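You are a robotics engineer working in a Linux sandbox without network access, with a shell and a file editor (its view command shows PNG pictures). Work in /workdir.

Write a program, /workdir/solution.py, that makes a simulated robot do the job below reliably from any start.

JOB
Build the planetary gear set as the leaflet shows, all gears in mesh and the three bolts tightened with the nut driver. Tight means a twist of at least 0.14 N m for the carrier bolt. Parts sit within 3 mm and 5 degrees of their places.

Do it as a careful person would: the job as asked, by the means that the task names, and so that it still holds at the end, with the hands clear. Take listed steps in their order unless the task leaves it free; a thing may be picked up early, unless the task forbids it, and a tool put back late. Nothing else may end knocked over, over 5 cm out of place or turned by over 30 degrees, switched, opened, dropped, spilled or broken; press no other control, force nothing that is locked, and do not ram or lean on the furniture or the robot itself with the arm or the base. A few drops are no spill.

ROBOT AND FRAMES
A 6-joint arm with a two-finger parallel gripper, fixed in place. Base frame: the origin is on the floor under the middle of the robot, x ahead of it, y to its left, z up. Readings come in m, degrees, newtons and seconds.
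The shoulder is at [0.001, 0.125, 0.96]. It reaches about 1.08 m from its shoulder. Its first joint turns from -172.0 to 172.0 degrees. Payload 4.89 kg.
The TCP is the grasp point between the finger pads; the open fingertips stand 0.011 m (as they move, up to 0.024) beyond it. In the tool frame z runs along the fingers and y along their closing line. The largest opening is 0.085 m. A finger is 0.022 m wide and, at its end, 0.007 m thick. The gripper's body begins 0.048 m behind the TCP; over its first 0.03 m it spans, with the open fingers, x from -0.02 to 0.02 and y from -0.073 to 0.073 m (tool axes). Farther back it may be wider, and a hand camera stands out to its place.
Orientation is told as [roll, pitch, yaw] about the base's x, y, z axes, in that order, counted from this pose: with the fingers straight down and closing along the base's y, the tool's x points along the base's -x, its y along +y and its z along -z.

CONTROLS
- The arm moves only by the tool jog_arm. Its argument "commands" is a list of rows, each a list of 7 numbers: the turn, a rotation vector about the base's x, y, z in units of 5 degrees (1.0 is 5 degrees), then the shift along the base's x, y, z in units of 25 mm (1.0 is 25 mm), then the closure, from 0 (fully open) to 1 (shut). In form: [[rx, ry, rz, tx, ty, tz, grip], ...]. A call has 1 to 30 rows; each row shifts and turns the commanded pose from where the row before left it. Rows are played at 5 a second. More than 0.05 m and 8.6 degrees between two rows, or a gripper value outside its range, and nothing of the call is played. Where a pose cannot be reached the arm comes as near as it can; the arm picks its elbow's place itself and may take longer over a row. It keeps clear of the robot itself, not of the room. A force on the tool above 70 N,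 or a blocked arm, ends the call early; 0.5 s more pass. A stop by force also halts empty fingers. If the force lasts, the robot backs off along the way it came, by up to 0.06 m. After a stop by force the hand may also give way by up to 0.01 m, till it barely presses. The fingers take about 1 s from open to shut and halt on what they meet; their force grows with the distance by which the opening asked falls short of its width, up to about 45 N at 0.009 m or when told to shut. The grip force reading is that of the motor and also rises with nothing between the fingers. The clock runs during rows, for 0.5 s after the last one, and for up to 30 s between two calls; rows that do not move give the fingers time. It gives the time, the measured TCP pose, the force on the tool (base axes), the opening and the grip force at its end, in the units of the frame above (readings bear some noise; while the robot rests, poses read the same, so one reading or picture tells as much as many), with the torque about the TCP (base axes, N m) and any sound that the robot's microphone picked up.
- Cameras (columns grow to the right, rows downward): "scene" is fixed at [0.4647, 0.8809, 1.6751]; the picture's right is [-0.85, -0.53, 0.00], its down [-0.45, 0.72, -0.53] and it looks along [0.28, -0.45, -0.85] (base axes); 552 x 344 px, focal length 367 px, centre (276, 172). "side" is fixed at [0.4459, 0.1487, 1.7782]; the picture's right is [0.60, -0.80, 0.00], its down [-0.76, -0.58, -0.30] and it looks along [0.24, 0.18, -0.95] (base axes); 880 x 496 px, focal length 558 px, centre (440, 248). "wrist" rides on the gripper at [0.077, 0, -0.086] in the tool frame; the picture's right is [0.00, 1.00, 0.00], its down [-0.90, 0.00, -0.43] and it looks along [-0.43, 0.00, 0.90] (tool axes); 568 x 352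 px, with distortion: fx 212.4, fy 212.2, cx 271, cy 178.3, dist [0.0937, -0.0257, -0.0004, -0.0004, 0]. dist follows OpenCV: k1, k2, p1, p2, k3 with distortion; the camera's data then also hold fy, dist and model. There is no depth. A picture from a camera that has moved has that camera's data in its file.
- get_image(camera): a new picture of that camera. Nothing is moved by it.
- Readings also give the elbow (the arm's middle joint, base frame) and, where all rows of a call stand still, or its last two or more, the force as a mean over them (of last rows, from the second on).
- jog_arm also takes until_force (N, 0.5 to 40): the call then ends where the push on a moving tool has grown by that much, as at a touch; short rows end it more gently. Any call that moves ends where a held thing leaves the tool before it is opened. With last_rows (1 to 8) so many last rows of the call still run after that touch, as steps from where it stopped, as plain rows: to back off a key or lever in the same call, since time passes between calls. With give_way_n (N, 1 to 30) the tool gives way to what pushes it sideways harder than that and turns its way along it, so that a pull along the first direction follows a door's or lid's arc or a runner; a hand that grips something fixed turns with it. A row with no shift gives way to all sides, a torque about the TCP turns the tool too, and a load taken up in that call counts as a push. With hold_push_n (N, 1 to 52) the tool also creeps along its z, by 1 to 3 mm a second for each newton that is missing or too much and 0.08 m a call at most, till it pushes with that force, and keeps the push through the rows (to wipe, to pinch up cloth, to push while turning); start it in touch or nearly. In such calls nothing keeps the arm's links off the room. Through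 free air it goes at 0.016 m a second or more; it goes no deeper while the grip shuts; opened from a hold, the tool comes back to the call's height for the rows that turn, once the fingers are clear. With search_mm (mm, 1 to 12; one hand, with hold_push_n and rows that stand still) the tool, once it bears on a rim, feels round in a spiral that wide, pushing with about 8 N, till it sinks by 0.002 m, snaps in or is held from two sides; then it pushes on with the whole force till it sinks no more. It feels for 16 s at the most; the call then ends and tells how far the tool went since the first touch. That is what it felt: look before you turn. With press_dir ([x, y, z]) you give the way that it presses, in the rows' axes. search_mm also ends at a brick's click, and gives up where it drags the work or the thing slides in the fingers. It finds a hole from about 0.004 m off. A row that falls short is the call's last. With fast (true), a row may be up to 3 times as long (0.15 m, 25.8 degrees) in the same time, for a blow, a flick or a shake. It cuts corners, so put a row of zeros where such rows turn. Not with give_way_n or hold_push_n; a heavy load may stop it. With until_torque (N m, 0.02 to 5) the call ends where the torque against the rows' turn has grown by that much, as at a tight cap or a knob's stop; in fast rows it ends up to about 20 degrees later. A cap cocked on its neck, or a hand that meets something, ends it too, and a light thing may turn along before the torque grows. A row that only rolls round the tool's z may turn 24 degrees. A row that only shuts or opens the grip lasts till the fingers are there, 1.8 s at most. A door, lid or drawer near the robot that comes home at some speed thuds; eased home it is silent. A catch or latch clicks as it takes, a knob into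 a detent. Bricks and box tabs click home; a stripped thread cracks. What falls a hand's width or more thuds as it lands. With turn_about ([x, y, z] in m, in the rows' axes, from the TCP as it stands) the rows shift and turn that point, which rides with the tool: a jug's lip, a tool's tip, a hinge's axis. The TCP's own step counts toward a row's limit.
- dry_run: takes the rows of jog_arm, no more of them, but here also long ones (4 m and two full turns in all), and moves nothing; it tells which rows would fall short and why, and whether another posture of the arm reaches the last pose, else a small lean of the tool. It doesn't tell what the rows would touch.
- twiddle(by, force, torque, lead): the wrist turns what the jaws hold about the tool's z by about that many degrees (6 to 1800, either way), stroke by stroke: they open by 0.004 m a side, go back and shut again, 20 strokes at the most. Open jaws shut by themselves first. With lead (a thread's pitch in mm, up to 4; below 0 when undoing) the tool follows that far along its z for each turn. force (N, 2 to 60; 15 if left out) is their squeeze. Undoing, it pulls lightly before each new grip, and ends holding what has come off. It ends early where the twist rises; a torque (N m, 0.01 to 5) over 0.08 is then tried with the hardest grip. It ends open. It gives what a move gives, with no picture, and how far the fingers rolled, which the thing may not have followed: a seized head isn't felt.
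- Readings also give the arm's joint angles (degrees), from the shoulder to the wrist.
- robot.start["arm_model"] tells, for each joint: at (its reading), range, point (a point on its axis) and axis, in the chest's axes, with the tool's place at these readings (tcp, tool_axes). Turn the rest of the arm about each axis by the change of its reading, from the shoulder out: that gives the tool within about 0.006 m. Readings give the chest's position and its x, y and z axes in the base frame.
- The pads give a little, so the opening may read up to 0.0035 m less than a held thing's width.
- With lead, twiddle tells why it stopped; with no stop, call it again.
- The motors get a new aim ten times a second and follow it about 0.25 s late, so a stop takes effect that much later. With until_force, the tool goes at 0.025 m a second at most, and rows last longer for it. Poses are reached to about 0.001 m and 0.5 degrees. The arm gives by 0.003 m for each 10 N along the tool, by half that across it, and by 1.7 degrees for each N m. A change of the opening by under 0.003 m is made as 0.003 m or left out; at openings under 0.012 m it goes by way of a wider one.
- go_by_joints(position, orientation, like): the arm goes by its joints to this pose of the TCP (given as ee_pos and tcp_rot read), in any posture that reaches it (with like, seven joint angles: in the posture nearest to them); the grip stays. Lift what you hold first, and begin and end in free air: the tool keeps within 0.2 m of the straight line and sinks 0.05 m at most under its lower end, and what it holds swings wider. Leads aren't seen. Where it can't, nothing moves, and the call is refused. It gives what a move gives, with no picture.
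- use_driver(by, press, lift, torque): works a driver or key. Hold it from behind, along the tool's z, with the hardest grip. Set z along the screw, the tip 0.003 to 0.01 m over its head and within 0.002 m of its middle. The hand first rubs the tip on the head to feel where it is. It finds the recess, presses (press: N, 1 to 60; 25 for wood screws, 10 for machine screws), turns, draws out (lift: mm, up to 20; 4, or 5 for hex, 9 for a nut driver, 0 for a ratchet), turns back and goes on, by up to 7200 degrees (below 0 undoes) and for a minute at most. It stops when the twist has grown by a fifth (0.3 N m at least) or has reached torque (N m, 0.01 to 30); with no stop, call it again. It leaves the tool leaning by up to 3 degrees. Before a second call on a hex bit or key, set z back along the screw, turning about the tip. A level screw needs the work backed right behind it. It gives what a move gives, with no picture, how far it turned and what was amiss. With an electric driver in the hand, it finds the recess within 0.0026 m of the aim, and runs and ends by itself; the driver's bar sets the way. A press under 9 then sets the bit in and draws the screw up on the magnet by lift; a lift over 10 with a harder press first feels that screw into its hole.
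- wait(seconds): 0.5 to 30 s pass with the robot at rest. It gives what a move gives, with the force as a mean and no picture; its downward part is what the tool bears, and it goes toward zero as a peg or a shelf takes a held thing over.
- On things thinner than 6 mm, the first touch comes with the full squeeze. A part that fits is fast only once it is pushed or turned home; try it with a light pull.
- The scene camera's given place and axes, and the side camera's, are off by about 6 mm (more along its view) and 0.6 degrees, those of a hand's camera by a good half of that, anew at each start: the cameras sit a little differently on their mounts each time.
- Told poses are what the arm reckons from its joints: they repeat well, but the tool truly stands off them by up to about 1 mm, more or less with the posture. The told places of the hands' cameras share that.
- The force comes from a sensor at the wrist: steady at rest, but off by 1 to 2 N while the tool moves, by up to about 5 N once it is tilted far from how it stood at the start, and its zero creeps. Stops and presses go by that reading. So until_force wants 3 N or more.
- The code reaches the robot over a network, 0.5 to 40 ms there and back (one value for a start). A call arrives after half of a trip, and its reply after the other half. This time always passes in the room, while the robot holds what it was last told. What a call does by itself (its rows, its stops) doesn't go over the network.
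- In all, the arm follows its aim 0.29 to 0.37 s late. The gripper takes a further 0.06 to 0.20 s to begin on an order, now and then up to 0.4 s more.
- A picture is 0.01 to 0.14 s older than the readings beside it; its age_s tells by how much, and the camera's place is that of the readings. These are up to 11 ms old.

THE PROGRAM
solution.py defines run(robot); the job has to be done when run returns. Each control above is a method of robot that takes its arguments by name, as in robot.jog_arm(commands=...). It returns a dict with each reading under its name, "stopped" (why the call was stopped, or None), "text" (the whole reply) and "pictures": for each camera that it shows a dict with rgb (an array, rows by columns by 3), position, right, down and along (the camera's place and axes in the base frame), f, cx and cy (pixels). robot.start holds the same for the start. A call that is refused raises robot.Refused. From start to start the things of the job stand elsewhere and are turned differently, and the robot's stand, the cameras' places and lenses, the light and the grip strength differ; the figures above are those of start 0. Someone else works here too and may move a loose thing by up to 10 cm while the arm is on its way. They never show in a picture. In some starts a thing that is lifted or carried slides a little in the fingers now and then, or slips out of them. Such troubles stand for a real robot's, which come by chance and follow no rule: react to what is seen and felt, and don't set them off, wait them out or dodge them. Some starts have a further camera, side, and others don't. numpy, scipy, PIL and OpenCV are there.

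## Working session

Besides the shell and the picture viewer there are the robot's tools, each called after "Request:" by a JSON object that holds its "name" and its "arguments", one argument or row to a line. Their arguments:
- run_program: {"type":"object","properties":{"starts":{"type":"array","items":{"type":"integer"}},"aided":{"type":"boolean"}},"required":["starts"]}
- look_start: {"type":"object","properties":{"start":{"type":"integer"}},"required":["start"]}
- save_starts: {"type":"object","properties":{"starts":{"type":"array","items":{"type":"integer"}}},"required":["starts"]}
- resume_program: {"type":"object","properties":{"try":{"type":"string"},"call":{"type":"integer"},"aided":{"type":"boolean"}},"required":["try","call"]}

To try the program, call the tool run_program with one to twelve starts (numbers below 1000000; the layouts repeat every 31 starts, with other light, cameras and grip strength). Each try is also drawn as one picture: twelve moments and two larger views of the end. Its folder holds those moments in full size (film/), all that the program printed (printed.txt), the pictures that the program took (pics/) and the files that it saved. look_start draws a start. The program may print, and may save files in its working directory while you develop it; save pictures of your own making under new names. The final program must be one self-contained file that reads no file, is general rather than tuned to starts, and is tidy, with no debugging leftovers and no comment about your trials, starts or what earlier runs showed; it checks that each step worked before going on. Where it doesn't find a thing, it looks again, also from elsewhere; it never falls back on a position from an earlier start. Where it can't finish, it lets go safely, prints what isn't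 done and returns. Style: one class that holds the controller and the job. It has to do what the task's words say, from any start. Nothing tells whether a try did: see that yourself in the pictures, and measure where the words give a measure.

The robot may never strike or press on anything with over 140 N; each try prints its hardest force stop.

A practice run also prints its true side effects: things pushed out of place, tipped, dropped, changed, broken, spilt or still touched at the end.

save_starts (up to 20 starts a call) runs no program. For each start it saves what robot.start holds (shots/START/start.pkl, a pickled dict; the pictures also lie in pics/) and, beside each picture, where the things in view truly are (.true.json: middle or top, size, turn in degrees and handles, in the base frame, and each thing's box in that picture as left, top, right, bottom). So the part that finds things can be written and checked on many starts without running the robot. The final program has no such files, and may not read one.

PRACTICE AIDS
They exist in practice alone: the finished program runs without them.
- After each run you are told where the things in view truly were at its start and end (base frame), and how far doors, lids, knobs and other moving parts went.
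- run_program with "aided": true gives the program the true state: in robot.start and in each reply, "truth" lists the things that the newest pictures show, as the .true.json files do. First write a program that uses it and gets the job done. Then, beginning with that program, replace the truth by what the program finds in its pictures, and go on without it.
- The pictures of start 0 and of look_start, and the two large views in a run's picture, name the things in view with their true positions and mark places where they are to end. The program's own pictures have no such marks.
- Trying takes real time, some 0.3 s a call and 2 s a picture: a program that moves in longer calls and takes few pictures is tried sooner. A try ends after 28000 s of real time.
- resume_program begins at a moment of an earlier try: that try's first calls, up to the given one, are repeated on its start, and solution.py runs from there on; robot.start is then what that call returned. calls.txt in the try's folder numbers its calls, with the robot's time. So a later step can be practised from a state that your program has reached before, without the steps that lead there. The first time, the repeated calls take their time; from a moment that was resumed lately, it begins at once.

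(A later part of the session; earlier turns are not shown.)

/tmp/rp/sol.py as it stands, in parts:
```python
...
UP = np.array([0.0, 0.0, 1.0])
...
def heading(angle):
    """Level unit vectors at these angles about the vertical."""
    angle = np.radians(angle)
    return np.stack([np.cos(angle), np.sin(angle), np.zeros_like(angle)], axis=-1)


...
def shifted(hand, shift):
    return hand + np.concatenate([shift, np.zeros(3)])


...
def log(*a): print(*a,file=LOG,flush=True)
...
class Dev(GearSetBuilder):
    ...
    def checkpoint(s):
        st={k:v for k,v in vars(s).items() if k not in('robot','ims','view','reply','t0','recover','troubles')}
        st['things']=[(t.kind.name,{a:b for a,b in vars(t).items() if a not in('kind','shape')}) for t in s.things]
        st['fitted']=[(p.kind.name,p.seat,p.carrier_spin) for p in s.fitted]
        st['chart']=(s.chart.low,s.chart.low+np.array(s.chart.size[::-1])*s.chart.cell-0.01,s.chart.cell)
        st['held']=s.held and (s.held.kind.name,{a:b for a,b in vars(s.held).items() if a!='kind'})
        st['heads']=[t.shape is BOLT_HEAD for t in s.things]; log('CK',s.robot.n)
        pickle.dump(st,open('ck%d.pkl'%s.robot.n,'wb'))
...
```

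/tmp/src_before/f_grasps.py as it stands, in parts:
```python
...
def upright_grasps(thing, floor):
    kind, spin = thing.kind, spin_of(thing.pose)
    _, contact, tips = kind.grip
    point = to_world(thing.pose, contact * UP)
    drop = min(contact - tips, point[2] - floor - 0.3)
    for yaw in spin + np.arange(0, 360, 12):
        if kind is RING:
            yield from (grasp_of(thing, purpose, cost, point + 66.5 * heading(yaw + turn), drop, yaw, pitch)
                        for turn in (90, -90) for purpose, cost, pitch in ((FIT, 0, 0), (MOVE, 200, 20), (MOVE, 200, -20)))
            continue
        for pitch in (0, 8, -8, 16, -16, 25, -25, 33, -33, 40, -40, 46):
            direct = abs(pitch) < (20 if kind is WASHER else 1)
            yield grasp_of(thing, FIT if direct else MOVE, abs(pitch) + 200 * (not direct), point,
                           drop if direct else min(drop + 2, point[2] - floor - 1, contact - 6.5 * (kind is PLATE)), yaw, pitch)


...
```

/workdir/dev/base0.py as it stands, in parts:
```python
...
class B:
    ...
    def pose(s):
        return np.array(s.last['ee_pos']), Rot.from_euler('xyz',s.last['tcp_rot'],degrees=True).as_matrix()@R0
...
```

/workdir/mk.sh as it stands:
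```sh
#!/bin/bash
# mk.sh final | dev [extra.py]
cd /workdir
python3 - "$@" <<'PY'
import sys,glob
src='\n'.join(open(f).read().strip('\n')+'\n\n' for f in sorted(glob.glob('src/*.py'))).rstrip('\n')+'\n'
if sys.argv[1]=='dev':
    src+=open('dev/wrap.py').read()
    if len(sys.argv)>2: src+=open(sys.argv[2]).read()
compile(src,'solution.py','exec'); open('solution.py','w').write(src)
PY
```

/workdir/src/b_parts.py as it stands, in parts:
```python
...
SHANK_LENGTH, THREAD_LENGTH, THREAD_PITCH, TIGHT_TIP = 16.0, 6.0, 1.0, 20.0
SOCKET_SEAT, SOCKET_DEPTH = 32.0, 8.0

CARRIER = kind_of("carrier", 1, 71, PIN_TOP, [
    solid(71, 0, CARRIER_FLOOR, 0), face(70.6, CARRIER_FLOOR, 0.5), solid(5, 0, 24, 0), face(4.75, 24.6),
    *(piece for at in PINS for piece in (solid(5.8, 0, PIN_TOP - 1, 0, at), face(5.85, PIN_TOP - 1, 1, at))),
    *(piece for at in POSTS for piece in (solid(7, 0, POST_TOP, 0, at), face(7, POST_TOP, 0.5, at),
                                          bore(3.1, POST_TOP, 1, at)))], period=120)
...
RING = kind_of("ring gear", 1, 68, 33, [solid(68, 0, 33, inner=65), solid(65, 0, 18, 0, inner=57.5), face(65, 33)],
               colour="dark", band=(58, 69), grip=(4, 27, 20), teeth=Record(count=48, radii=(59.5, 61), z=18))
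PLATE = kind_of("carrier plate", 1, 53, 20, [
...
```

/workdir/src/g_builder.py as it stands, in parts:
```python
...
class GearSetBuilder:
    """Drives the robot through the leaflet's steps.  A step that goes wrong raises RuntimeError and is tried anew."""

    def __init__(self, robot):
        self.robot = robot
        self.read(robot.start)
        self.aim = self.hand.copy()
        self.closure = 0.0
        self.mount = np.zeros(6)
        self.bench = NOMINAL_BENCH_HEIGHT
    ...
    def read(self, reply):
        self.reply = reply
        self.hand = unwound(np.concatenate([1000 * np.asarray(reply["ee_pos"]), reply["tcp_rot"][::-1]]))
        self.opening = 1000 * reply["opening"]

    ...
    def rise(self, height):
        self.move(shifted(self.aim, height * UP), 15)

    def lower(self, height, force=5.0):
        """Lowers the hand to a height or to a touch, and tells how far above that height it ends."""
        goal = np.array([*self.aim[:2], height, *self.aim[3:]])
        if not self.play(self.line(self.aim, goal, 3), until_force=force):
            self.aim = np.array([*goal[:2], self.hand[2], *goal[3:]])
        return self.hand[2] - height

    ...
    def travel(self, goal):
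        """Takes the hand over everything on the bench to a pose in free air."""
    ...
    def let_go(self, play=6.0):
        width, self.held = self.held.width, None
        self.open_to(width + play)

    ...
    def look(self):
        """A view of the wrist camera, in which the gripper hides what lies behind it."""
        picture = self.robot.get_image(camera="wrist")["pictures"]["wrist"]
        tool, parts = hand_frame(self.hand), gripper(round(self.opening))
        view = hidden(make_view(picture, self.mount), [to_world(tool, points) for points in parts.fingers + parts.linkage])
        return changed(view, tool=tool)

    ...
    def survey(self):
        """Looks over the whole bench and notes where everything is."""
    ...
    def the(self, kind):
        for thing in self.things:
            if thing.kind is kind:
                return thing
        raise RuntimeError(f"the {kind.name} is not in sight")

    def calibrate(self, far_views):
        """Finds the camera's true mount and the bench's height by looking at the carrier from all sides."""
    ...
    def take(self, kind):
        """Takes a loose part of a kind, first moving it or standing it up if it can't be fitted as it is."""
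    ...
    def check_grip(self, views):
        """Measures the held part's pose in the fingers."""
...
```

```bash
cd /workdir
for r in runs/023_start*; do echo "== $r $(tail -1 $r/log.txt)"; grep -E '^TROUBLE|^ODD' $r/log.txt | sed -e 's/RuntimeError//' -e "s/in \[/[/" -e "s/'//g" | cut -c1-170 | head -9; done
```

```text
== runs/023_start0 END real 2558s cpu 62s
== runs/023_start1 END real 3032s cpu 105s
TROUBLE #27 (the carrier is not where it was seen) [<lambda>, calibrate, calibrate]
TROUBLE #76 (the carrier is not where it was seen) [<lambda>, calibrate, calibrate]
TROUBLE #519 ("the fingers cant get at the bolt") [fit, take, approach, plan_grasp]
TROUBLE #557 (the fingers missed the bolt) [fit, take, pick, pick]
== runs/023_start10 END real 1420s cpu 87s
TROUBLE #360 (the ring gear slipped out of the fingers) [fit, insert, move, follow, play]
TROUBLE #387 (the ring gear is not where it was seen) [fit, take, approach, measure, measure]
TROUBLE #423 (the fingers met something beside the ring gear) [fit, take, pick, pick]
TROUBLE #448 (no loose ring gear is in sight) [fit, take, choose]
ODD #474 {stops so far: 1, the hardest at 94 N}
TROUBLE #474 (the arm was stopped on its way) [fit, take, approach, look_from, travel, follow]
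ODD #477 {stops so far: 1, the hardest at 94 N}
== runs/023_start13 END real 654s cpu 74s
TROUBLE #271 (the ring gear slipped out of the fingers) [fit, views_over, look_from, travel, follow, play]
TROUBLE #295 (no loose ring gear is in sight) [fit, take, choose]
TROUBLE #318 (no loose ring gear is in sight) [fit, take, choose]
TROUBLE #338 (no loose ring gear is in sight) [fit, take, choose]
TROUBLE #363 (no loose ring gear is in sight) [fit, take, choose]
== runs/023_start14 END real 762s cpu 82s
TROUBLE #137 (the fingers missed the needle bearing) [fit, take, pick, pick]
TROUBLE #270 (the sun gear slipped out of the fingers) [fit, take, put_down, set_down, travel, follow, play]
TROUBLE #344 (the carrier is not where it was seen) [fit, views_over, measure, measure]
TROUBLE #347 (the ring gear slipped out of the fingers) [<lambda>, recover, back_off, play]
TROUBLE #371 ("the fingers cant get at the ring gear") [fit, take, approach, plan_grasp]
TROUBLE #395 (no loose ring gear is in sight) [fit, take, choose]
TROUBLE #417 (no loose ring gear is in sight) [fit, take, choose]
== runs/023_start19 END real 1384s cpu 78s
TROUBLE #227 (the planet gear is not where it was seen) [fit, take, approach, measure, measure]
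TROUBLE #251 (the carrier is not in sight) [fit, the]
ODD #267 {heard: thud}
TROUBLE #267 (the planet gear slipped out of the fingers) [<lambda>, recover, survey, travel, follow, play]
TROUBLE #317 (the sun gear slipped out of the fingers) [fit, views_over, look_from, travel, follow, play]
TROUBLE #436 ("the ring gear doesnt go into its seat") [fit, insert]
TROUBLE #439 (the ring gear slipped out of the fingers) [<lambda>, recover, back_off, play]
TROUBLE #455 (no loose ring gear is in sight) [fit, take, choose]
TROUBLE #475 (no loose ring gear is in sight) [fit, take, choose]
== runs/023_start2 END real 817s cpu 88s
TROUBLE #227 (the planet gear slipped out of the fingers) [fit, take, pick, pick, rise, move, follow, play]
TROUBLE #302 (the ring gear slipped out of the fingers) [fit, views_over, look_from, travel, follow, play]
TROUBLE #336 (the ring gear slipped out of the fingers) [fit, views_over, look_from, travel, follow, play]
TROUBLE #374 (the ring gear slipped out of the fingers) [fit, views_over, look_from, travel, follow, play]
TROUBLE #408 (the ring gear slipped out of the fingers) [fit, views_over, look_from, travel, follow, play]
TROUBLE #451 (the ring gear slipped out of the fingers) [fit, views_over, look_from, travel, follow, play]
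== runs/023_start21 END real 3059s cpu 99s
TROUBLE #164 (the fingers missed the needle bearing) [fit, take, pick, pick]
TROUBLE #696 ("the nut driver doesnt go into its seat") [<lambda>, stand_driver, insert]
TROUBLE #787 ("the nut driver doesnt go into its seat") [<lambda>, stand_driver, insert]
TROUBLE #869 ("the nut driver doesnt go into its seat") [<lambda>, stand_driver, insert]
TROUBLE #950 ("the nut driver doesnt go into its seat") [<lambda>, stand_driver, insert]
ODD #954 {heard: thud}
TROUBLE #954 (the nut driver slipped out of the fingers) [<lambda>, recover, survey, travel, follow, play]
== runs/023_start28 END real 794s cpu 92s
TROUBLE #164 ("the fingers cant get at the needle bearing") [fit, take, approach, plan_grasp]
TROUBLE #252 (the planet gear slipped out of the fingers) [fit, views_over, look_from, travel, follow, play]
TROUBLE #357 (the carrier is not where it was seen) [fit, views_over, measure, measure]
TROUBLE #360 (the ring gear slipped out of the fingers) [<lambda>, recover, back_off, play]
TROUBLE #384 (no loose ring gear is in sight) [fit, take, choose]
TROUBLE #408 ("the fingers cant get at the ring gear") [fit, take, approach, plan_grasp]
TROUBLE #434 ("the fingers cant get at the ring gear") [fit, take, approach, plan_grasp]
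== runs/023_start4 END real 870s cpu 92s
TROUBLE #17 (the carrier is not where it was seen) [<lambda>, calibrate, calibrate]
TROUBLE #58 (the carrier is not where it was seen) [<lambda>, calibrate, calibrate]
TROUBLE #97 (the carrier is not where it was seen) [<lambda>, calibrate, calibrate]
TROUBLE #221 (the needle bearing is not where it was seen) [fit, take, approach, measure, measure]
TROUBLE #330 ("the fingers cant get at the needle bearing") [fit, take, approach, plan_grasp]
TROUBLE #365 ("the fingers cant get at the bolt") [fit, take, approach, plan_grasp]
TROUBLE #501 (the carrier is not where it was seen) [fit, views_over, measure, measure]
TROUBLE #504 (the ring gear slipped out of the fingers) [<lambda>, recover, back_off, play]
== runs/023_start5 END real 2588s cpu 56s
== runs/023_start7 END real 670s cpu 64s
TROUBLE #266 (the carrier is not where it was seen) [fit, views_over, measure, measure]
TROUBLE #269 (the ring gear slipped out of the fingers) [<lambda>, recover, back_off, play]
TROUBLE #299 (the ring gear is not where it was seen) [fit, take, approach, measure, measure]
TROUBLE #326 ("the fingers cant get at the ring gear") [fit, take, approach, plan_grasp]
TROUBLE #357 (the ring gear is not where it was seen) [fit, take, approach, measure, measure]
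```

```bash
cd /workdir && cat > dev/seg.sh <<'EOF'
#!/bin/bash
# seg.sh RUNDIRSUFFIX FROM TO : log lines between two call numbers, short
awk -v a=$2 -v b=$3 'match($0,/#[0-9]+/){n=substr($0,RSTART+1,RLENGTH-1)+0} n>=a&&n<=b' /workdir/runs/$1/log.txt | grep -v '^TRUTH\|^STOCK\|^CK' | sed -e 's/  */ /g' -e "s/{'until_force': /{/" -e 's/stopped in row/stop/' -e 's/t=[0-9]* //' -e 's/ jog / /' | cut -c1-${4:-170}
EOF
chmod +x dev/seg.sh; dev/seg.sh 023_start2 291 302; dev/seg.sh 023_start7 255 269; dev/seg.sh 023_start5 255 275;  dev/seg.sh 023_start13 260 271
```

```text
 #291 1 [670.6 253.7 856.7] [27.3 0.3 -0.2] F [0.5, 0.5, -0.5] M [-0.07, 0.09, -0.01] op 49.9 0.1 
 #292 16 [848.9 -30.8 839.5] [0.1 0.3 0. ] F [0.1, 0.7, 0.1] M [-0.09, 0.01, 0.01] op 50.5 0.1 
 #294 7 [787.7 -31.1 830.2] [0.1 0.2 0. ] F [0.7, 0.3, 0.1] M [-0.02, 0.09, 0.02] op 50.5 0.0 
MEASURE #295 ring gear 0.79 [790.23 35.67 757.47] moved [ 2.25 0.62 -0.14] lean 0.0 spin 0.9 TRUE d=[ 1.23 -0.33 1.47] tilt 0 dyaw 3.4
PICK #295 ring gear fit cost 0.1 [791.23 -30.82 784.86 0.86 0. 0. ] 16
 #296 1 [787.8 -31.1 830.2] [0.1 0.2 0. ] F [0.5, 0.4, 0.3] M [-0.04, 0.08, 0.01] op 16.4 0.1 
 #297 2 [791.4 -30.7 830.2] [0.6 0.2 0. ] F [0.0, 0.6, -0.3] M [-0.07, 0.0, 0.0] op 16.4 0.0 
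 #298 16 {5.0} [791.4 -30.8 785.2] [0.6 0.2 0. ] F [0.1, 0.2, 0.6] M [-0.01, 0.02, 0.01] op 16.4 0.1 
 #299 1 [791.1 -30.8 785.1] [0.8 0.3 0. ] F [-1.0, 0.3, 0.3] M [-0.03, 0.1, 0.1] op 4.0 29.2 
 #300 3 [791.4 -31.3 800.4] [ 0.6 0. -0.1] F [0.6, 0.0, -6.2] M [-0.27, 0.07, 0.0] op 5.3 30.2 
GRIP #301 ring gear [-0.73 63.06 49.83] change [-0.43 -3.44 5.7 ] [ 4.99 -0.5 0.15] score 0.48 TRUE d=[ 0.22 -0.86 2.89] tilt 6 dyaw -3.4
 #302 14 [759.6 140.9 864. ] [11.9 0.4 3.7] F [0.6, 0.3, 0.0] M [-0.01, 0.08, 0.01] op 0.0 23.7 stop 10: the held thing left the tool 
TROUBLE #302 RuntimeError('the ring gear slipped out of the fingers') in ['fit', 'views_over', 'look_from', 'travel', 'follow', 'play']
 #255 7 [714.2 47.6 828. ] [ 9.9 -0.1 -0.2] F [1.5, 0.3, 0.9] M [-0.01, 0.22, 0.0] op 50.3 0.1 
MEASURE #256 ring gear 0.79 [702.59 113.68 755.97] moved [-0.01 0.1 0. ] lean 0.0 spin -2.1 TRUE d=[-0.41 -0.32 -0.03] tilt 0 dyaw 3.4
PICK #256 ring gear fit cost 0.1 [714.03 48.18 783.37 9.91 0. 0. ] 16
 #257 1 [714.2 47.7 828. ] [ 9.9 -0.1 -0.2] F [1.3, 0.5, 0.7] M [-0.03, 0.2, 0.01] op 16.4 0.0 
 #258 2 [713.4 48.3 828. ] [ 9.9 -0.1 -0.2] F [1.6, -0.1, 0.5] M [0.04, 0.23, 0.01] op 16.4 0.1 
 #259 16 {5.0} [714.2 48.9 783.4] [ 9.9 -0.1 -0.2] F [1.4, 0.6, 1.7] M [-0.05, 0.21, 0.01] op 16.4 0.0 
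 #260 1 [714. 48.7 783.4] [10.1 -0.1 -0.2] F [0.6, -0.2, 1.4] M [0.0, 0.19, 0.13] op 3.9 29.9 
 #261 3 [713.9 48.5 798.4] [ 9.9 -0.1 -0.1] F [0.7, 0.9, -5.8] M [-0.44, 0.06, -0.01] op 5.1 31.7 
GRIP #262 ring gear [-0.4 63.41 49.6 ] change [-0.32 -3.18 5.9 ] [ 5.17 -0.25 0.16] score 0.50 TRUE d=[-0.82 0.39 1.13] tilt 6 dyaw -3.4
 #263 15 [757.1 329.3 858.2] [37. -0.1 4.8] F [3.0, -4.5, -1.9] M [-0.41, 0.01, 0.23] op 6.2 32.8 
 #265 7 [709.6 294.5 830. ] [36.2 -0.3 4.9] F [6.2, -2.6, -1.8] M [-0.12, 0.09, -0.29] op 4.3 30.5 
GRIP #266 ring gear [-1.98 61.26 54.19] change [-1.58 -2.15 4.59] [ 4.23 -0.51 0.25] score 0.41 TRUE d=[-1.32 -1.35 4.71] tilt 6 dyaw -1.4
TROUBLE #266 RuntimeError('the carrier is not where it was seen') in ['fit', 'views_over', 'measure', 'measure']
 #269 6 [707.1 295. 906.9] [36.8 0. 4.9] F [1.8, 0.0, -0.9] M [0.04, 0.28, 0.0] op 0.0 23.7 stop 6: the held thing left the tool 
TROUBLE #269 RuntimeError('the ring gear slipped out of the fingers') in ['<lambda>', 'recover', 'back_off', 'play']
 #255 12 [690.3 494.6 856. ] [14.3 1.1 -2.1] F [0.3, -0.3, -6.0] M [0.45, 0.1, 0.04] op 4.6 39.4 
 #257 7 [631.6 479.8 827.8] [14.3 1.1 -2.1] F [0.3, -0.1, -5.6] M [0.41, 0.11, 0.04] op 4.6 39.2 
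GRIP #258 ring gear [ -1.37 -65.07 46.23] change [ 0.71 -0.14 -0. ] [ 0. 0.7 -0.08] score 0.66 TRUE d=[ 0.78 0.34 -0.53] tilt 1 dyaw -3.2
MEASURE #258 carrier 0.75 [649.84 415.28 756.8 ] moved [0.02 0.21 0. ] lean 0.0 spin 31.8 TRUE d=[ 0.84 0.28 -0.2 ] tilt 0 dyaw -0.2
PHASE 0.8 [ 0.07 0.26 2.28 0.34 -0.35 0.27]
 #259 2 [632.1 479.4 815.9] [14.3 0.4 -2.3] F [0.1, 0.1, -5.6] M [0.39, 0.1, 0.04] op 4.6 39.6 
 #260 9 {8} [632.3 479.3 793.3] [14.3 0.4 -2.2] F [-0.8, -0.3, -2.1] M [0.42, 0.1, 0.04] op 4.6 38.8 
 #261 1 [632.4 479.4 792.9] [14.3 0.3 -2.2] F [0.4, 0.3, 1.9] M [0.02, -0.02, 0.05] op 9.9 0.1 
 #262 5 [632. 479.1 836.6] [14.3 0.4 -2.2] F [0.3, 0.2, -0.7] M [-0.02, 0.03, 0.0] op 9.9 0.2 
SITS #263 ring gear True 0.73 gap 0.2 clarity 0.209
CONFIRM #263 ring gear 12 TRUE d=[ 0.71 0.1 -0.2 ] tilt 0 dyaw -3.6 real 481s
 #264 1 [632. 479.1 836.6] [14.3 0.4 -2.2] F [0.3, 0.1, -0.5] M [-0.01, 0.03, 0.0] op 50.2 0.0 
 #265 15 [700.5 774.6 825.3] [ 51.1 -24.8 -0.2] F [0.3, -0.7, -0.4] M [0.1, 0.0, 0.05] op 50.2 0.0 
 #267 6 [740.2 742.7 815.5] [ 51.1 -24.9 -0.2] F [0.2, 0.2, 0.1] M [-0.04, 0.02, 0.03] op 50.2 0.1 
MEASURE #268 carrier plate 0.85 [741.75 747.66 749.3 ] moved [-1.36 0.51 0.42] lean 0.0 spin 110.9 TRUE d=[ 0.75 0.66 -0.7 ] tilt 0 dyaw -0.1
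PICK #268 carrier plate move cost 225.6 [738.5 743.66 771.17 50.9 -25. 0. ] 46
 #269 1 [740.2 742.7 815.5] [ 51.1 -24.8 -0.2] F [0.4, 0.1, -0.1] M [-0.03, 0.03, 0.04] op 46.0 0.0 
 #270 2 [738.7 743.1 815.7] [ 51.1 -24.8 -0.2] F [0.4, -0.2, -0.3] M [0.02, 0.04, 0.05] op 46.0 0.0 
 #271 15 {5.0} [738.6 743.5 770.9] [ 51.1 -24.8 -0.2] F [0.7, -0.2, 0.1] M [0.03, 0.1, 0.07] op 46.0 0.1 
 #272 1 [738.6 743.5 770.9] [ 51.1 -24.8 -0.2] F [1.1, -0.6, 0.2] M [0.1, 0.13, 0.06] op 36.1 41.6 
 #273 3 [738.5 743.3 785.8] [ 51.1 -24.8 -0.2] F [0.6, -0.2, -4.3] M [0.05, 0.06, 0.04] op 36.1 42.1 
 #274 21 [767. 266.6 782.6] [ 50.6 -24.8 -0.2] F [0.8, -0.1, -3.5] M [-0.03, 0.12, 0.08] op 36.1 41.7 
 #275 5 {4} [767.6 267. 770.8] [ 50.7 -24.9 -0.2] F [-0.1, -0.5, -0.9] M [-0.01, -0.04, 0.04] op 36.1 42.2 
 #261 6 [845.3 -81.5 828.2] [-10.8 0. 0.3] F [-0.4, 0.2, 0.3] M [-0.02, -0.08, -0.03] op 50.3 0.0 
MEASURE #262 ring gear 0.73 [ 832.83 -147.61 755.57] moved [-0.36 -0.36 0. ] lean 0.0 spin 1.7 TRUE d=[-0.17 0.39 -0.43] tilt 0 dyaw -3.3
PICK #262 ring gear fit cost 0.1 [844.72 -82.18 782.96 -10.3 0. 0. ] 16
 #263 1 [845.3 -81.5 828.2] [-10.8 0. 0.3] F [-0.4, 0.2, 0.4] M [-0.02, -0.1, -0.02] op 16.3 0.0 
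 #264 2 [844.6 -81.9 828.4] [-10.3 0. 0.3] F [0.3, 0.2, 0.3] M [0.0, 0.0, -0.03] op 16.3 0.1 
 #265 16 {5.0} [844.9 -81.9 783.8] [-10.3 0. 0.3] F [-0.5, 0.2, 0.4] M [-0.02, -0.13, -0.02] op 16.3 0.2 
 #266 1 [844.9 -82.2 783.8] [-10.3 0. 0.2] F [-0.7, -1.4, 0.6] M [-0.04, -0.1, -0.01] op 4.4 32.3 
 #267 3 [845.1 -81.7 798.4] [-10.3 0. 0.2] F [-0.3, 0.3, -6.2] M [0.33, -0.15, -0.03] op 5.1 34.1 
GRIP #268 ring gear [ 0.17 -62.98 50.11] change [-0.01 3.61 5.61] [-4.92 -0. -0.01] score 0.55 TRUE d=[-0.56 0.14 0.51] tilt 6 dyaw -3.3
 #269 16 [873.1 228. 856.7] [24.7 0. -4.6] F [-1.1, -0.1, -5.4] M [0.16, 0.13, -0.08] op 7.5 34.7 
 #271 7 [836.8 210.9 859.4] [24.8 -0.4 -4.8] F [0.3, 0.5, 0.0] M [-0.05, 0.02, -0.02] op 0.0 25.8 stop 5: the held thing left the tool 
TROUBLE #271 RuntimeError('the ring gear slipped out of the fingers') in ['fit', 'views_over', 'look_from', 'travel', 'follow', 'play']
```

```bash
cd /workdir && for r in runs/023_start*; do echo "$r force $(grep -A6 '^PICK.*planet' $r/log.txt | grep -o 'op 4[01]\.[0-9] [0-9.]*' | head -1) ring: $(grep -A6 '^PICK.*ring gear' $r/log.txt | grep -o 'op [3-7]\.[0-9] [0-9.]*' | head -2 | tr '\n' ' ')"; done; grep -c . runs/023_start0/log.txt; grep -E '^STROKE|^CONFIRM' runs/023_start0/log.txt | sed 's/  */ /g' | cut -c1-110
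```

```text
runs/023_start0 force op 41.6 43.8 ring: op 4.0 41.4 op 4.5 42.6 
runs/023_start1 force op 41.6 38.6 ring: op 4.0 36.0 op 4.4 36.3 
runs/023_start10 force op 41.5 28.2 ring: op 4.3 26.8 op 5.2 27.2 
runs/023_start13 force op 41.5 34.6 ring: op 4.4 32.3 op 5.1 34.1 
runs/023_start14 force op 41.5 30.0 ring: op 4.3 28.5 op 5.3 30.1 
runs/023_start19 force op 41.5 36.1 ring: op 4.3 34.5 op 4.3 34.3 
runs/023_start2 force op 41.5 31.1 ring: op 4.0 29.2 op 5.3 30.2 
runs/023_start21 force op 41.6 43.0 ring: op 4.0 41.8 op 4.4 41.9 
runs/023_start28 force op 41.6 35.7 ring: op 4.0 32.9 op 4.7 34.4 
runs/023_start4 force op 41.6 35.4 ring: op 4.0 33.9 op 4.8 34.5 
runs/023_start5 force op 41.4 40.1 ring: op 4.2 38.9 op 4.6 39.2 
runs/023_start7 force op 41.7 31.0 ring: op 3.9 29.9 op 5.1 31.7 
664
CONFIRM #53 bronze washer 1 TRUE d=[ 0.42 -0.02 -0.48] tilt 0 real 117s
CONFIRM #72 bronze washer 2 TRUE d=[ 0.25 0.8 -0.48] tilt 0 real 146s
CONFIRM #91 bronze washer 3 TRUE d=[ 0.65 0.12 -0.48] tilt 0 real 175s
CONFIRM #110 bronze washer 4 TRUE d=[-0.41 1.01 -0.48] tilt 0 real 204s
CONFIRM #134 needle bearing 5 TRUE d=[ 0.36 0.37 -0.48] tilt 0 real 239s
CONFIRM #154 needle bearing 6 TRUE d=[ 0.3 0.83 -0.48] tilt 0 real 270s
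CONFIRM #187 needle bearing 7 TRUE d=[-0.41 0.14 -0.48] tilt 0 real 319s
CONFIRM #206 planet gear 8 TRUE d=[-0.14 -0.05 -0.48] tilt 0 dyaw -0.1 real 348s
CONFIRM #226 planet gear 9 TRUE d=[ 0.11 -0.44 -0.48] tilt 0 dyaw 0.1 real 385s
CONFIRM #245 planet gear 10 TRUE d=[-0.3 -0.02 -0.48] tilt 0 dyaw 0.0 real 422s
CONFIRM #264 sun gear 11 TRUE d=[-0.74 -0.45 -0.48] tilt 0 dyaw 0.1 real 458s
CONFIRM #284 ring gear 12 TRUE d=[ 0.05 -0.12 0.02] tilt 0 dyaw -3.2 real 503s
CONFIRM #317 carrier plate 13 TRUE d=[-0.75 0.58 -0.48] tilt 0 dyaw -0.1 real 572s
CONFIRM #372 bolt 14 TRUE d=[ 104.78 -422.51 31.02] tilt 90 real 741s
CONFIRM #418 bolt 15 TRUE d=[ 48.92 -468.84 31.02] tilt 90 real 914s
CONFIRM #472 bolt 16 TRUE d=[-0.8 0.61 0.02] tilt 0 real 1109s
STROKE #491 False level 4.0 [816.61 383.71 863.9 ] real 1193s
STROKE #494 False level 10.3 [816.61 383.71 863.9 ] real 1247s
STROKE #497 False level 9.4 [816.61 383.71 863.9 ] real 1313s
STROKE #500 False level 2.1 [816.61 383.71 863.9 ] real 1364s
STROKE #503 False level 7.8 [816.61 383.71 863.9 ] real 1419s
STROKE #506 False level 7.6 [816.61 383.71 863.9 ] real 1471s
STROKE #516 True level 0.3 [817.91 383.71 863.9 ] real 1564s
STROKE #526 False level 11.1 [760.78 338.22 863.9 ] real 1636s
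STROKE #529 False level 10.4 [760.78 338.22 863.9 ] real 1688s
STROKE #532 False level 3.1 [760.78 338.22 863.9 ] real 1741s
STROKE #535 False level 9.0 [760.78 338.22 863.9 ] real 1795s
STROKE #538 False level 1.5 [760.78 338.22 863.9 ] real 1853s
STROKE #541 False level 7.3 [760.78 338.22 863.9 ] real 1910s
STROKE #551 True level 0.1 [760.78 338.22 863.9 ] real 2017s
STROKE #561 False level 11.2 [829. 312.63 863.9 ] real 2089s
STROKE #564 False level 10.4 [829. 312.63 863.9 ] real 2144s
STROKE #567 False level 2.8 [829. 312.63 863.9 ] real 2203s
STROKE #570 False level 9.0 [829. 312.63 863.9 ] real 2266s
STROKE #573 False level 1.3 [829. 312.63 863.9 ] real 2323s
STROKE #576 False level 7.4 [829. 312.63 863.9 ] real 2379s
STROKE #588 True level -0.1 [829. 312.63 863.9 ] real 2500s
CONFIRM #617 thrust bearing 17 TRUE d=[-0.51 1.29 -0.48] tilt 0 real 2557s
```

```bash
cd /workdir && python3 - <<'EOF'
def sub(f,a,b,n=1):
    s=open(f).read(); assert s.count(a)>=1,(f,a); open(f,'w').write(s.replace(a,b) if n==0 else s.replace(a,b,n))
sub('src/b_parts.py','grip=(4, 27, 20)','grip=(11.5, 9, 0.6)')
sub('src/f_grasps.py','point + 66.5 * heading(yaw + turn)','point + RING_WALL * heading(yaw + turn)')
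sub('src/b_parts.py','SOCKET_SEAT, SOCKET_DEPTH = 32.0, 8.0\n','SOCKET_SEAT, SOCKET_DEPTH = 32.0, 8.0\nRING_WALL = 62.2\n')
EOF
cat > /tmp/extra.py <<'EOF'

def main(d):
    d.calibrate(d.survey()); d.checkpoint()
    d.take(RING)
    def tr():
        d.check_grip([d.look()])
    tr(); a=d.aim.copy(); c=d.the(CARRIER).pose.origin
    d.travel(np.array([*c[:2],870,a[3]+60,0,0])); tr()
    d.read(d.robot.wait(seconds=8)); tr()
    d.travel(shifted(a,60*UP)); tr()
    d.travel(np.array([*c[:2],870,a[3]-60,0,0])); tr()
    d.travel(a); tr()
    d.lower(a[2]-17,4); d.let_go(4); d.rise(50)
EOF
./mk.sh dev /tmp/extra.py
```

```text
(no output)
```

Request:
{"name": "run_program", "arguments": {
  "starts": [10,2,13],
  "aided": true
}}

```text
start 10: the program ran to its end; ended at 135 s after 61 calls; force stops 0; side effects: none; picture: runs/024_start10/film.png
truly, at the start (base frame, m): planet carrier middle [0.831, 0.316, 0.757], turned 1.0 degrees; bronze thrust washer middle [0.642, 0.663, 0.759], turned -83.0 degrees; bronze thrust washer middle [0.647, 0.615, 0.759], turned -83.0 degrees; bronze thrust washer middle [0.653, 0.568, 0.759], turned -83.0 degrees; bronze thrust washer middle [0.659, 0.52, 0.759], turned -83.0 degrees; needle bearing middle [0.875, 0.503, 0.749], turned 145.0 degrees; planet gear middle [0.626, -0.014, 0.749], turned -76.0 degrees; needle bearing middle [0.532, 0.367, 0.749], turned 119.0 degrees; planet gear middle [0.6, 0.234, 0.749], turned 112.0 degrees; needle bearing middle [0.551, 0.53, 0.749], turned -83.0 degrees; planet gear middle [0.557, -0.005, 0.749], turned 32.0 degrees; sun gear middle [0.587, 0.367, 0.768], turned 86.0 degrees; ring gear middle [0.726, 0.125, 0.756], turned 15.0 degrees; carrier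 plate middle [0.837, 0.607, 0.75], turned 116.0 degrees; thrust bearing middle [0.52, 0.293, 0.745], turned 106.0 degrees; carrier bolt middle [0.726, 0.387, 0.747], turned 118.0 degrees
truly, at the end (base frame, m): planet carrier middle [0.831, 0.316, 0.757], turned 1.0 degrees; bronze thrust washer middle [0.642, 0.663, 0.759], turned -83.0 degrees; bronze thrust washer middle [0.647, 0.615, 0.759], turned -83.0 degrees; bronze thrust washer middle [0.653, 0.568, 0.759], turned -83.0 degrees; bronze thrust washer middle [0.659, 0.52, 0.759], turned -83.0 degrees; needle bearing middle [0.875, 0.503, 0.749], turned 145.0 degrees; planet gear middle [0.626, -0.014, 0.749], turned -76.0 degrees; needle bearing middle [0.532, 0.367, 0.749], turned 119.0 degrees; planet gear middle [0.6, 0.234, 0.749], turned 112.0 degrees; needle bearing middle [0.551, 0.53, 0.749], turned -83.0 degrees; planet gear middle [0.557, -0.005, 0.749], turned 32.0 degrees; sun gear middle [0.587, 0.367, 0.768], turned 86.0 degrees; ring gear middle [0.724, 0.125, 0.756], turned 12.0 degrees; carrier plate middle [0.837, 0.607, 0.75], turned 116.0 degrees; thrust bearing middle [0.52, 0.293, 0.745], turned 106.0 degrees; carrier bolt middle [0.726, 0.387, 0.747], turned 118.0 degrees

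start 2: the program ran to its end; ended at 134 s after 59 calls; force stops 0; side effects: none; picture: runs/024_start2/film.png
truly, at the start (base frame, m): planet carrier middle [0.67, 0.254, 0.757], turned 95.0 degrees; bronze thrust washer middle [0.698, 0.538, 0.759], turned -95.0 degrees; bronze thrust washer middle [0.694, 0.49, 0.759], turned -95.0 degrees; bronze thrust washer middle [0.69, 0.442, 0.759], turned -95.0 degrees; bronze thrust washer middle [0.685, 0.394, 0.759], turned -95.0 degrees; needle bearing middle [0.545, 0.499, 0.749], turned -78.0 degrees; planet gear middle [0.567, 0.115, 0.749], turned -10.0 degrees; needle bearing middle [0.581, 0.645, 0.749], turned -39.0 degrees; planet gear middle [0.866, 0.22, 0.749], turned -179.0 degrees; needle bearing middle [0.537, 0.254, 0.749], turned 140.0 degrees; planet gear middle [0.576, -0.145, 0.749], turned 84.0 degrees; sun gear middle [0.828, 0.333, 0.768], turned -174.0 degrees; ring gear middle [0.789, 0.036, 0.756], turned -25.0 degrees; carrier plate middle [0.83, 0.549, 0.75], turned -80.0 degrees; thrust bearing middle [0.626, 0.021, 0.745], turned 116.0 degrees; carrier bolt middle [0.535, 0.395, 0.747], turned -141.0 degrees
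truly, at the end (base frame, m): planet carrier middle [0.67, 0.254, 0.757], turned 95.0 degrees; bronze thrust washer middle [0.698, 0.538, 0.759], turned -95.0 degrees; bronze thrust washer middle [0.694, 0.49, 0.759], turned -95.0 degrees; bronze thrust washer middle [0.69, 0.442, 0.759], turned -95.0 degrees; bronze thrust washer middle [0.685, 0.394, 0.759], turned -95.0 degrees; needle bearing middle [0.545, 0.499, 0.749], turned -78.0 degrees; planet gear middle [0.567, 0.115, 0.749], turned -10.0 degrees; needle bearing middle [0.581, 0.645, 0.749], turned -39.0 degrees; planet gear middle [0.866, 0.22, 0.749], turned -179.0 degrees; needle bearing middle [0.537, 0.254, 0.749], turned 140.0 degrees; planet gear middle [0.576, -0.145, 0.749], turned 84.0 degrees; sun gear middle [0.828, 0.333, 0.768], turned -174.0 degrees; ring gear middle [0.79, 0.036, 0.756], turned -26.0 degrees; carrier plate middle [0.83, 0.549, 0.75], turned -80.0 degrees; thrust bearing middle [0.626, 0.021, 0.745], turned 116.0 degrees; carrier bolt middle [0.535, 0.395, 0.747], turned -141.0 degrees

start 13: the program ran to its end; ended at 128 s after 62 calls; force stops 0; side effects: none; picture: runs/024_start13/film.png
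truly, at the start (base frame, m): planet carrier middle [0.848, 0.143, 0.757], turned -169.0 degrees; bronze thrust washer middle [0.71, 0.409, 0.759], turned -88.0 degrees; bronze thrust washer middle [0.712, 0.361, 0.759], turned -88.0 degrees; bronze thrust washer middle [0.713, 0.313, 0.759], turned -88.0 degrees; bronze thrust washer middle [0.715, 0.265, 0.759], turned -88.0 degrees; needle bearing middle [0.814, 0.404, 0.749], turned -49.0 degrees; planet gear middle [0.658, 0.002, 0.749], turned -101.0 degrees; needle bearing middle [0.574, 0.236, 0.749], turned 113.0 degrees; planet gear middle [0.603, -0.126, 0.749], turned -137.0 degrees; needle bearing middle [0.589, 0.289, 0.749], turned -43.0 degrees; planet gear middle [0.626, -0.34, 0.749], turned 8.0 degrees; sun gear middle [0.766, -0.013, 0.768], turned 55.0 degrees; ring gear middle [0.833, -0.148, 0.756], turned -85.0 degrees; carrier plate middle [0.9, 0.306, 0.75], turned -80.0 degrees; thrust bearing middle [0.731, -0.298, 0.745], turned -112.0 degrees; carrier bolt middle [0.872, 0.401, 0.747], turned 33.0 degrees
truly, at the end (base frame, m): planet carrier middle [0.848, 0.143, 0.757], turned -169.0 degrees; bronze thrust washer middle [0.71, 0.409, 0.759], turned -88.0 degrees; bronze thrust washer middle [0.712, 0.361, 0.759], turned -88.0 degrees; bronze thrust washer middle [0.713, 0.313, 0.759], turned -88.0 degrees; bronze thrust washer middle [0.715, 0.265, 0.759], turned -88.0 degrees; needle bearing middle [0.814, 0.404, 0.749], turned -49.0 degrees; planet gear middle [0.658, 0.002, 0.749], turned -101.0 degrees; needle bearing middle [0.574, 0.236, 0.749], turned 113.0 degrees; planet gear middle [0.603, -0.126, 0.749], turned -137.0 degrees; needle bearing middle [0.589, 0.289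, 0.749], turned -43.0 degrees; planet gear middle [0.626, -0.34, 0.749], turned 8.0 degrees; sun gear middle [0.766, -0.013, 0.768], turned 55.0 degrees; ring gear middle [0.836, -0.149, 0.756], turned -82.0 degrees; carrier plate middle [0.9, 0.306, 0.75], turned -80.0 degrees; thrust bearing middle [0.731, -0.298, 0.745], turned -112.0 degrees; carrier bolt middle [0.872, 0.401, 0.747], turned 33.0 degrees
```

```bash
cd /workdir && for s in 10 2 13; do n=$(grep -o '^PICK #[0-9]*' runs/024_start$s/log.txt | head -1 | cut -d'#' -f2); dev/seg.sh 024_start$s $((n+3)) 999; done
```

```text
 #45 15 {5.0} [709.8 185.7 764.1] [15.6 0.1 0. ] F [-0.3, 0.1, 1.4] M [-0.02, -0.03, 0.01] op 23.2 0.2 
 #46 1 [710. 185.8 764.4] [15.9 0.1 0. ] F [0.2, 0.6, 3.4] M [-0.03, -0.05, 0.21] op 10.4 28.4 
 #47 3 [709.5 185.7 778.7] [15.5 -0.1 0.2] F [-0.5, -0.4, -6.1] M [0.43, 0.01, 0.0] op 10.4 28.6 
GRIP #48 ring gear [ 1.87 -62.2 25.88] change [0.95 0. 1.21] [-1.11 -0.19 -0.03] score 0.68 TRUE d=[ 0.33 -0.03 0.09] tilt 1 dyaw -1.3
 #49 13 [830.1 315.9 869.5] [75.4 0.1 0.1] F [-0.3, 0.2, -5.8] M [0.08, 0.31, 0.01] op 10.4 28.3 
GRIP #50 ring gear [ 2.77 -62.39 25.92] change [ 0.9 -0.2 0.04] [-0.05 0.16 -0.1 ] score 0.75 TRUE d=[ 0.07 -0.64 -0.03] tilt 1 dyaw -1.3
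 #51 wai 0 {'seconds': 8} [830.2 315.7 869.6] [75.4 0.1 0.1] F [-0.5, 0.2, -5.8] M [0.09, 0.28, 0.01] op 10.4 28.6 
GRIP #52 ring gear [ 2.68 -62.41 25.94] change [-0.09 -0.02 0.02] [-0.02 -0.05 -0.07] score 0.75 TRUE d=[0.22 0.23 0.05] tilt 1 dyaw -1.3
 #53 13 [709.3 185.5 839. ] [15.5 -0.3 0.1] F [-0.2, 0.5, -5.8] M [0.3, 0.06, -0.01] op 10.4 28.7 
GRIP #54 ring gear [ 2.3 -62.21 26.95] change [-0.38 0.2 1. ] [-0.93 -0.13 -0.32] score 0.70 TRUE d=[ 0.84 0.36 -1.58] tilt 1 dyaw -0.9
 #55 13 [830.2 315.9 869.7] [-44.2 -0.3 0.2] F [-0.6, 0.5, -5.3] M [0.19, -0.36, -0.01] op 10.4 29.4 
GRIP #56 ring gear [ 2.71 -62.87 26.4 ] change [ 0.41 -0.66 -0.54] [0.45 0.38 0.3 ] score 0.72 TRUE d=[ 0.17 -0.65 -0.45] tilt 2 dyaw -0.9
 #57 13 [709.7 185.4 778.8] [15.7 0.2 0.1] F [-0.6, 0.1, -5.7] M [0.38, -0.02, 0.02] op 10.4 29.1 
GRIP #58 ring gear [ 2.29 -62.01 26.61] change [-0.42 0.86 0.2 ] [-0.18 -0.76 -0.27] score 0.72 TRUE d=[ 0.19 0.53 -0.42] tilt 1 dyaw -0.7
 #59 6 {4} [709.9 185.6 765.2] [15.5 0.1 -0.5] F [-0.4, 0.2, -3.8] M [0.14, -0.05, 0.01] op 10.4 29.3 stop 6: FORCE 
 #60 1 [709.5 185. 765.3] [15.5 0.1 0. ] F [-0.1, 0.5, 0.6] M [-0.06, -0.05, 0.01] op 13.9 0.1 
 #61 5 [709.5 184.8 815.1] [15.5 0.1 0. ] F [0.1, 1.0, 0.2] M [-0.14, 0.02, 0.0] op 13.9 0.1 
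END real 117s cpu 21s
 #43 16 {5.0} [791.5 -26.5 765. ] [ 0.7 0. -0.2] F [-0.1, -0.1, 0.5] M [0.02, -0.02, 0.01] op 23.2 0.1 
 #44 1 [791.5 -26.8 764.9] [ 1.1 0. -0.2] F [-0.1, -1.5, 0.5] M [-0.03, 0.0, -0.06] op 10.5 32.2 
 #45 3 [791.2 -26.6 780.4] [ 0.8 -0.2 -0.4] F [-0.1, 0.3, -6.8] M [-0.42, -0.02, -0.02] op 10.5 32.1 
GRIP #46 ring gear [ 0.42 62.68 26.79] change [0.34 0.45 2.26] [ 2.08 0.26 -0.26] score 0.60 TRUE d=[ 1.01 -0.46 -0.34] tilt 2 dyaw 3.4
 #47 16 [670.3 254.3 869.9] [60.8 -0.4 0. ] F [0.4, -0.1, -6.3] M [-0.17, -0.28, -0.01] op 10.5 31.5 
GRIP #48 ring gear [ 0.04 62.2 26.01] change [-0.39 -0.49 -0.78] [-0.75 -0.1 -0.11] score 0.61 TRUE d=[ 0.76 -0.13 0.39] tilt 1 dyaw 3.5
 #49 wai 0 {'seconds': 8} [670.6 254.3 870.1] [60.7 0. 0.4] F [0.2, 0.0, -6.4] M [-0.17, -0.32, -0.01] op 10.5 32.6 
GRIP #50 ring gear [-0.18 62.62 26.73] change [-0.21 0.43 0.71] [ 0.64 -0.08 -0.25] score 0.71 TRUE d=[ 0.58 0.4 -0.69] tilt 1 dyaw 3.6
 #51 15 [791.2 -26.5 839.7] [ 1. 0.4 -0.1] F [0.2, 0.4, -6.8] M [-0.42, 0.01, 0.0] op 10.5 31.5 
GRIP #52 ring gear [ 0.16 62.96 26.54] change [ 0.34 0.34 -0.19] [-0.14 -0.44 0.51] score 0.71 TRUE d=[ 0.76 -0.1 0.55] tilt 1 dyaw 3.4
 #53 15 [670.2 254.1 869.4] [-58.6 0.3 0.1] F [0.2, -0.2, -6.2] M [-0.18, 0.34, 0.0] op 10.5 31.6 
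GRIP #54 ring gear [ 0.63 62.22 28.03] change [ 0.47 -0.74 1.49] [1.33 0.14 0.03] score 0.67 TRUE d=[ 0.66 -0.38 1.96] tilt 2 dyaw -3.7
 #55 16 [791.6 -26.3 780.7] [ 0.6 -0.2 -0.3] F [0.3, 0.2, -6.0] M [-0.39, 0.05, 0.01] op 10.5 32.0 
GRIP #56 ring gear [ 0.35 62.07 28.71] change [-0.29 -0.16 0.68] [ 0.63 -0.45 0.18] score 0.60 TRUE d=[ 0.45 -0.27 2.13] tilt 2 dyaw -3.7
 #57 6 {4} [791.5 -26.7 769.4] [0.6 0.1 0.5] F [0.3, 0.8, -5.4] M [-0.34, 0.02, -0.01] op 10.5 31.4 stop 6: FORCE 
 #58 1 [791.5 -26.7 769.6] [ 0.6 -0.1 0. ] F [0.5, 0.5, -0.3] M [-0.05, 0.08, 0.0] op 13.9 0.0 
 #59 5 [791.2 -26.4 820.1] [ 0.6 -0.1 0. ] F [0.6, 0.6, -1.0] M [-0.08, 0.09, -0.02] op 13.9 0.1 
END real 112s cpu 21s
 #46 16 {5.0} [844.7 -86.2 763.8] [-10.7 0.1 -0.2] F [0.2, 0.3, 0.6] M [-0.04, 0.02, 0.0] op 23.1 0.1 
 #47 1 [844.3 -86.1 763.9] [-10.5 0.1 -0.1] F [-1.5, 1.4, 0.6] M [-0.02, 0.0, -0.21] op 10.5 34.2 
 #48 3 [844.7 -86.8 778.6] [-10.2 0.1 0.5] F [-0.1, 0.5, -6.1] M [0.33, -0.07, -0.04] op 10.5 34.4 
GRIP #49 ring gear [ 0.37 -62.63 25.17] change [ 0.6 -0.45 0.24] [-0.23 -0.08 0.1 ] score 0.45 TRUE d=[-2.83 0.62 -0.62] tilt 1 dyaw 1.4
 #50 14 [847.4 143.1 869.7] [49.5 0.2 -0.1] F [0.0, -0.1, -5.8] M [0.26, 0.3, -0.01] op 10.5 34.7 
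GRIP #51 ring gear [ -0.89 -63.6 25.87] change [-1.27 -0.96 0.7 ] [-0.65 -0.99 -0.97] score 0.48 TRUE d=[-0.67 -2. -0.57] tilt 1 dyaw 2.0
 #52 wai 0 {'seconds': 8} [847.2 143.1 869.6] [49.4 0.2 -0.1] F [0.0, 0.1, -5.8] M [0.23, 0.28, -0.01] op 10.5 34.6 
GRIP #53 ring gear [ -1.12 -63.59 26.74] change [-0.23 0.01 0.87] [-0.8 0.06 -0.2 ] score 0.40 TRUE d=[-0.61 -2.05 -1.54] tilt 1 dyaw 2.1
 #54 13 [844.9 -86.4 838.1] [-10.3 -0.1 -0.2] F [-0.2, 0.5, -5.7] M [0.32, -0.09, -0.01] op 10.5 35.2 
GRIP #55 ring gear [ -1.65 -63.67 26.68] change [-0.53 -0.08 -0.06] [ 0.02 -0.31 -0.41] score 0.39 TRUE d=[-2.34 -0.81 -1.87] tilt 1 dyaw 2.8
 #56 12 [848.4 143.7 870.4] [-70.3 -0.2 0.2] F [-0.1, 0.1, -6.4] M [0.16, -0.39, -0.01] op 10.5 35.1 
GRIP #57 ring gear [ -3.14 -63.27 26.58] change [-1.49 0.4 -0.1 ] [ 0.15 0.87 -0.52] score 0.61 TRUE d=[-0.56 -0.63 -1.9 ] tilt 1 dyaw 3.3
 #58 14 [844.5 -86.6 779.1] [-10.2 0.1 0.3] F [-0.1, 0.5, -5.7] M [0.31, -0.08, -0.02] op 10.5 34.9 
GRIP #59 ring gear [ -3.64 -62.19 26.61] change [-0.5 1.08 0.03] [-0.04 -0.22 -0.41] score 0.63 TRUE d=[ 0.77 0.16 -1.35] tilt 1 dyaw -3.7
 #60 6 {4} [844.6 -86.2 763.8] [-10.3 0.1 -0.4] F [-0.2, -0.1, -2.2] M [-0.04, 0.01, -0.05] op 10.5 35.2 
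 #61 1 [844.9 -86.2 763.8] [-10.3 0. 0.3] F [0.6, 1.1, 2.5] M [-0.07, -0.06, -0.01] op 15.0 0.1 
 #62 5 [844.1 -86.3 812.6] [-10.3 0.1 0.3] F [0.2, 0.6, -0.3] M [-0.05, 0.03, -0.03] op 15.3 0.0 
END real 113s cpu 19s
```

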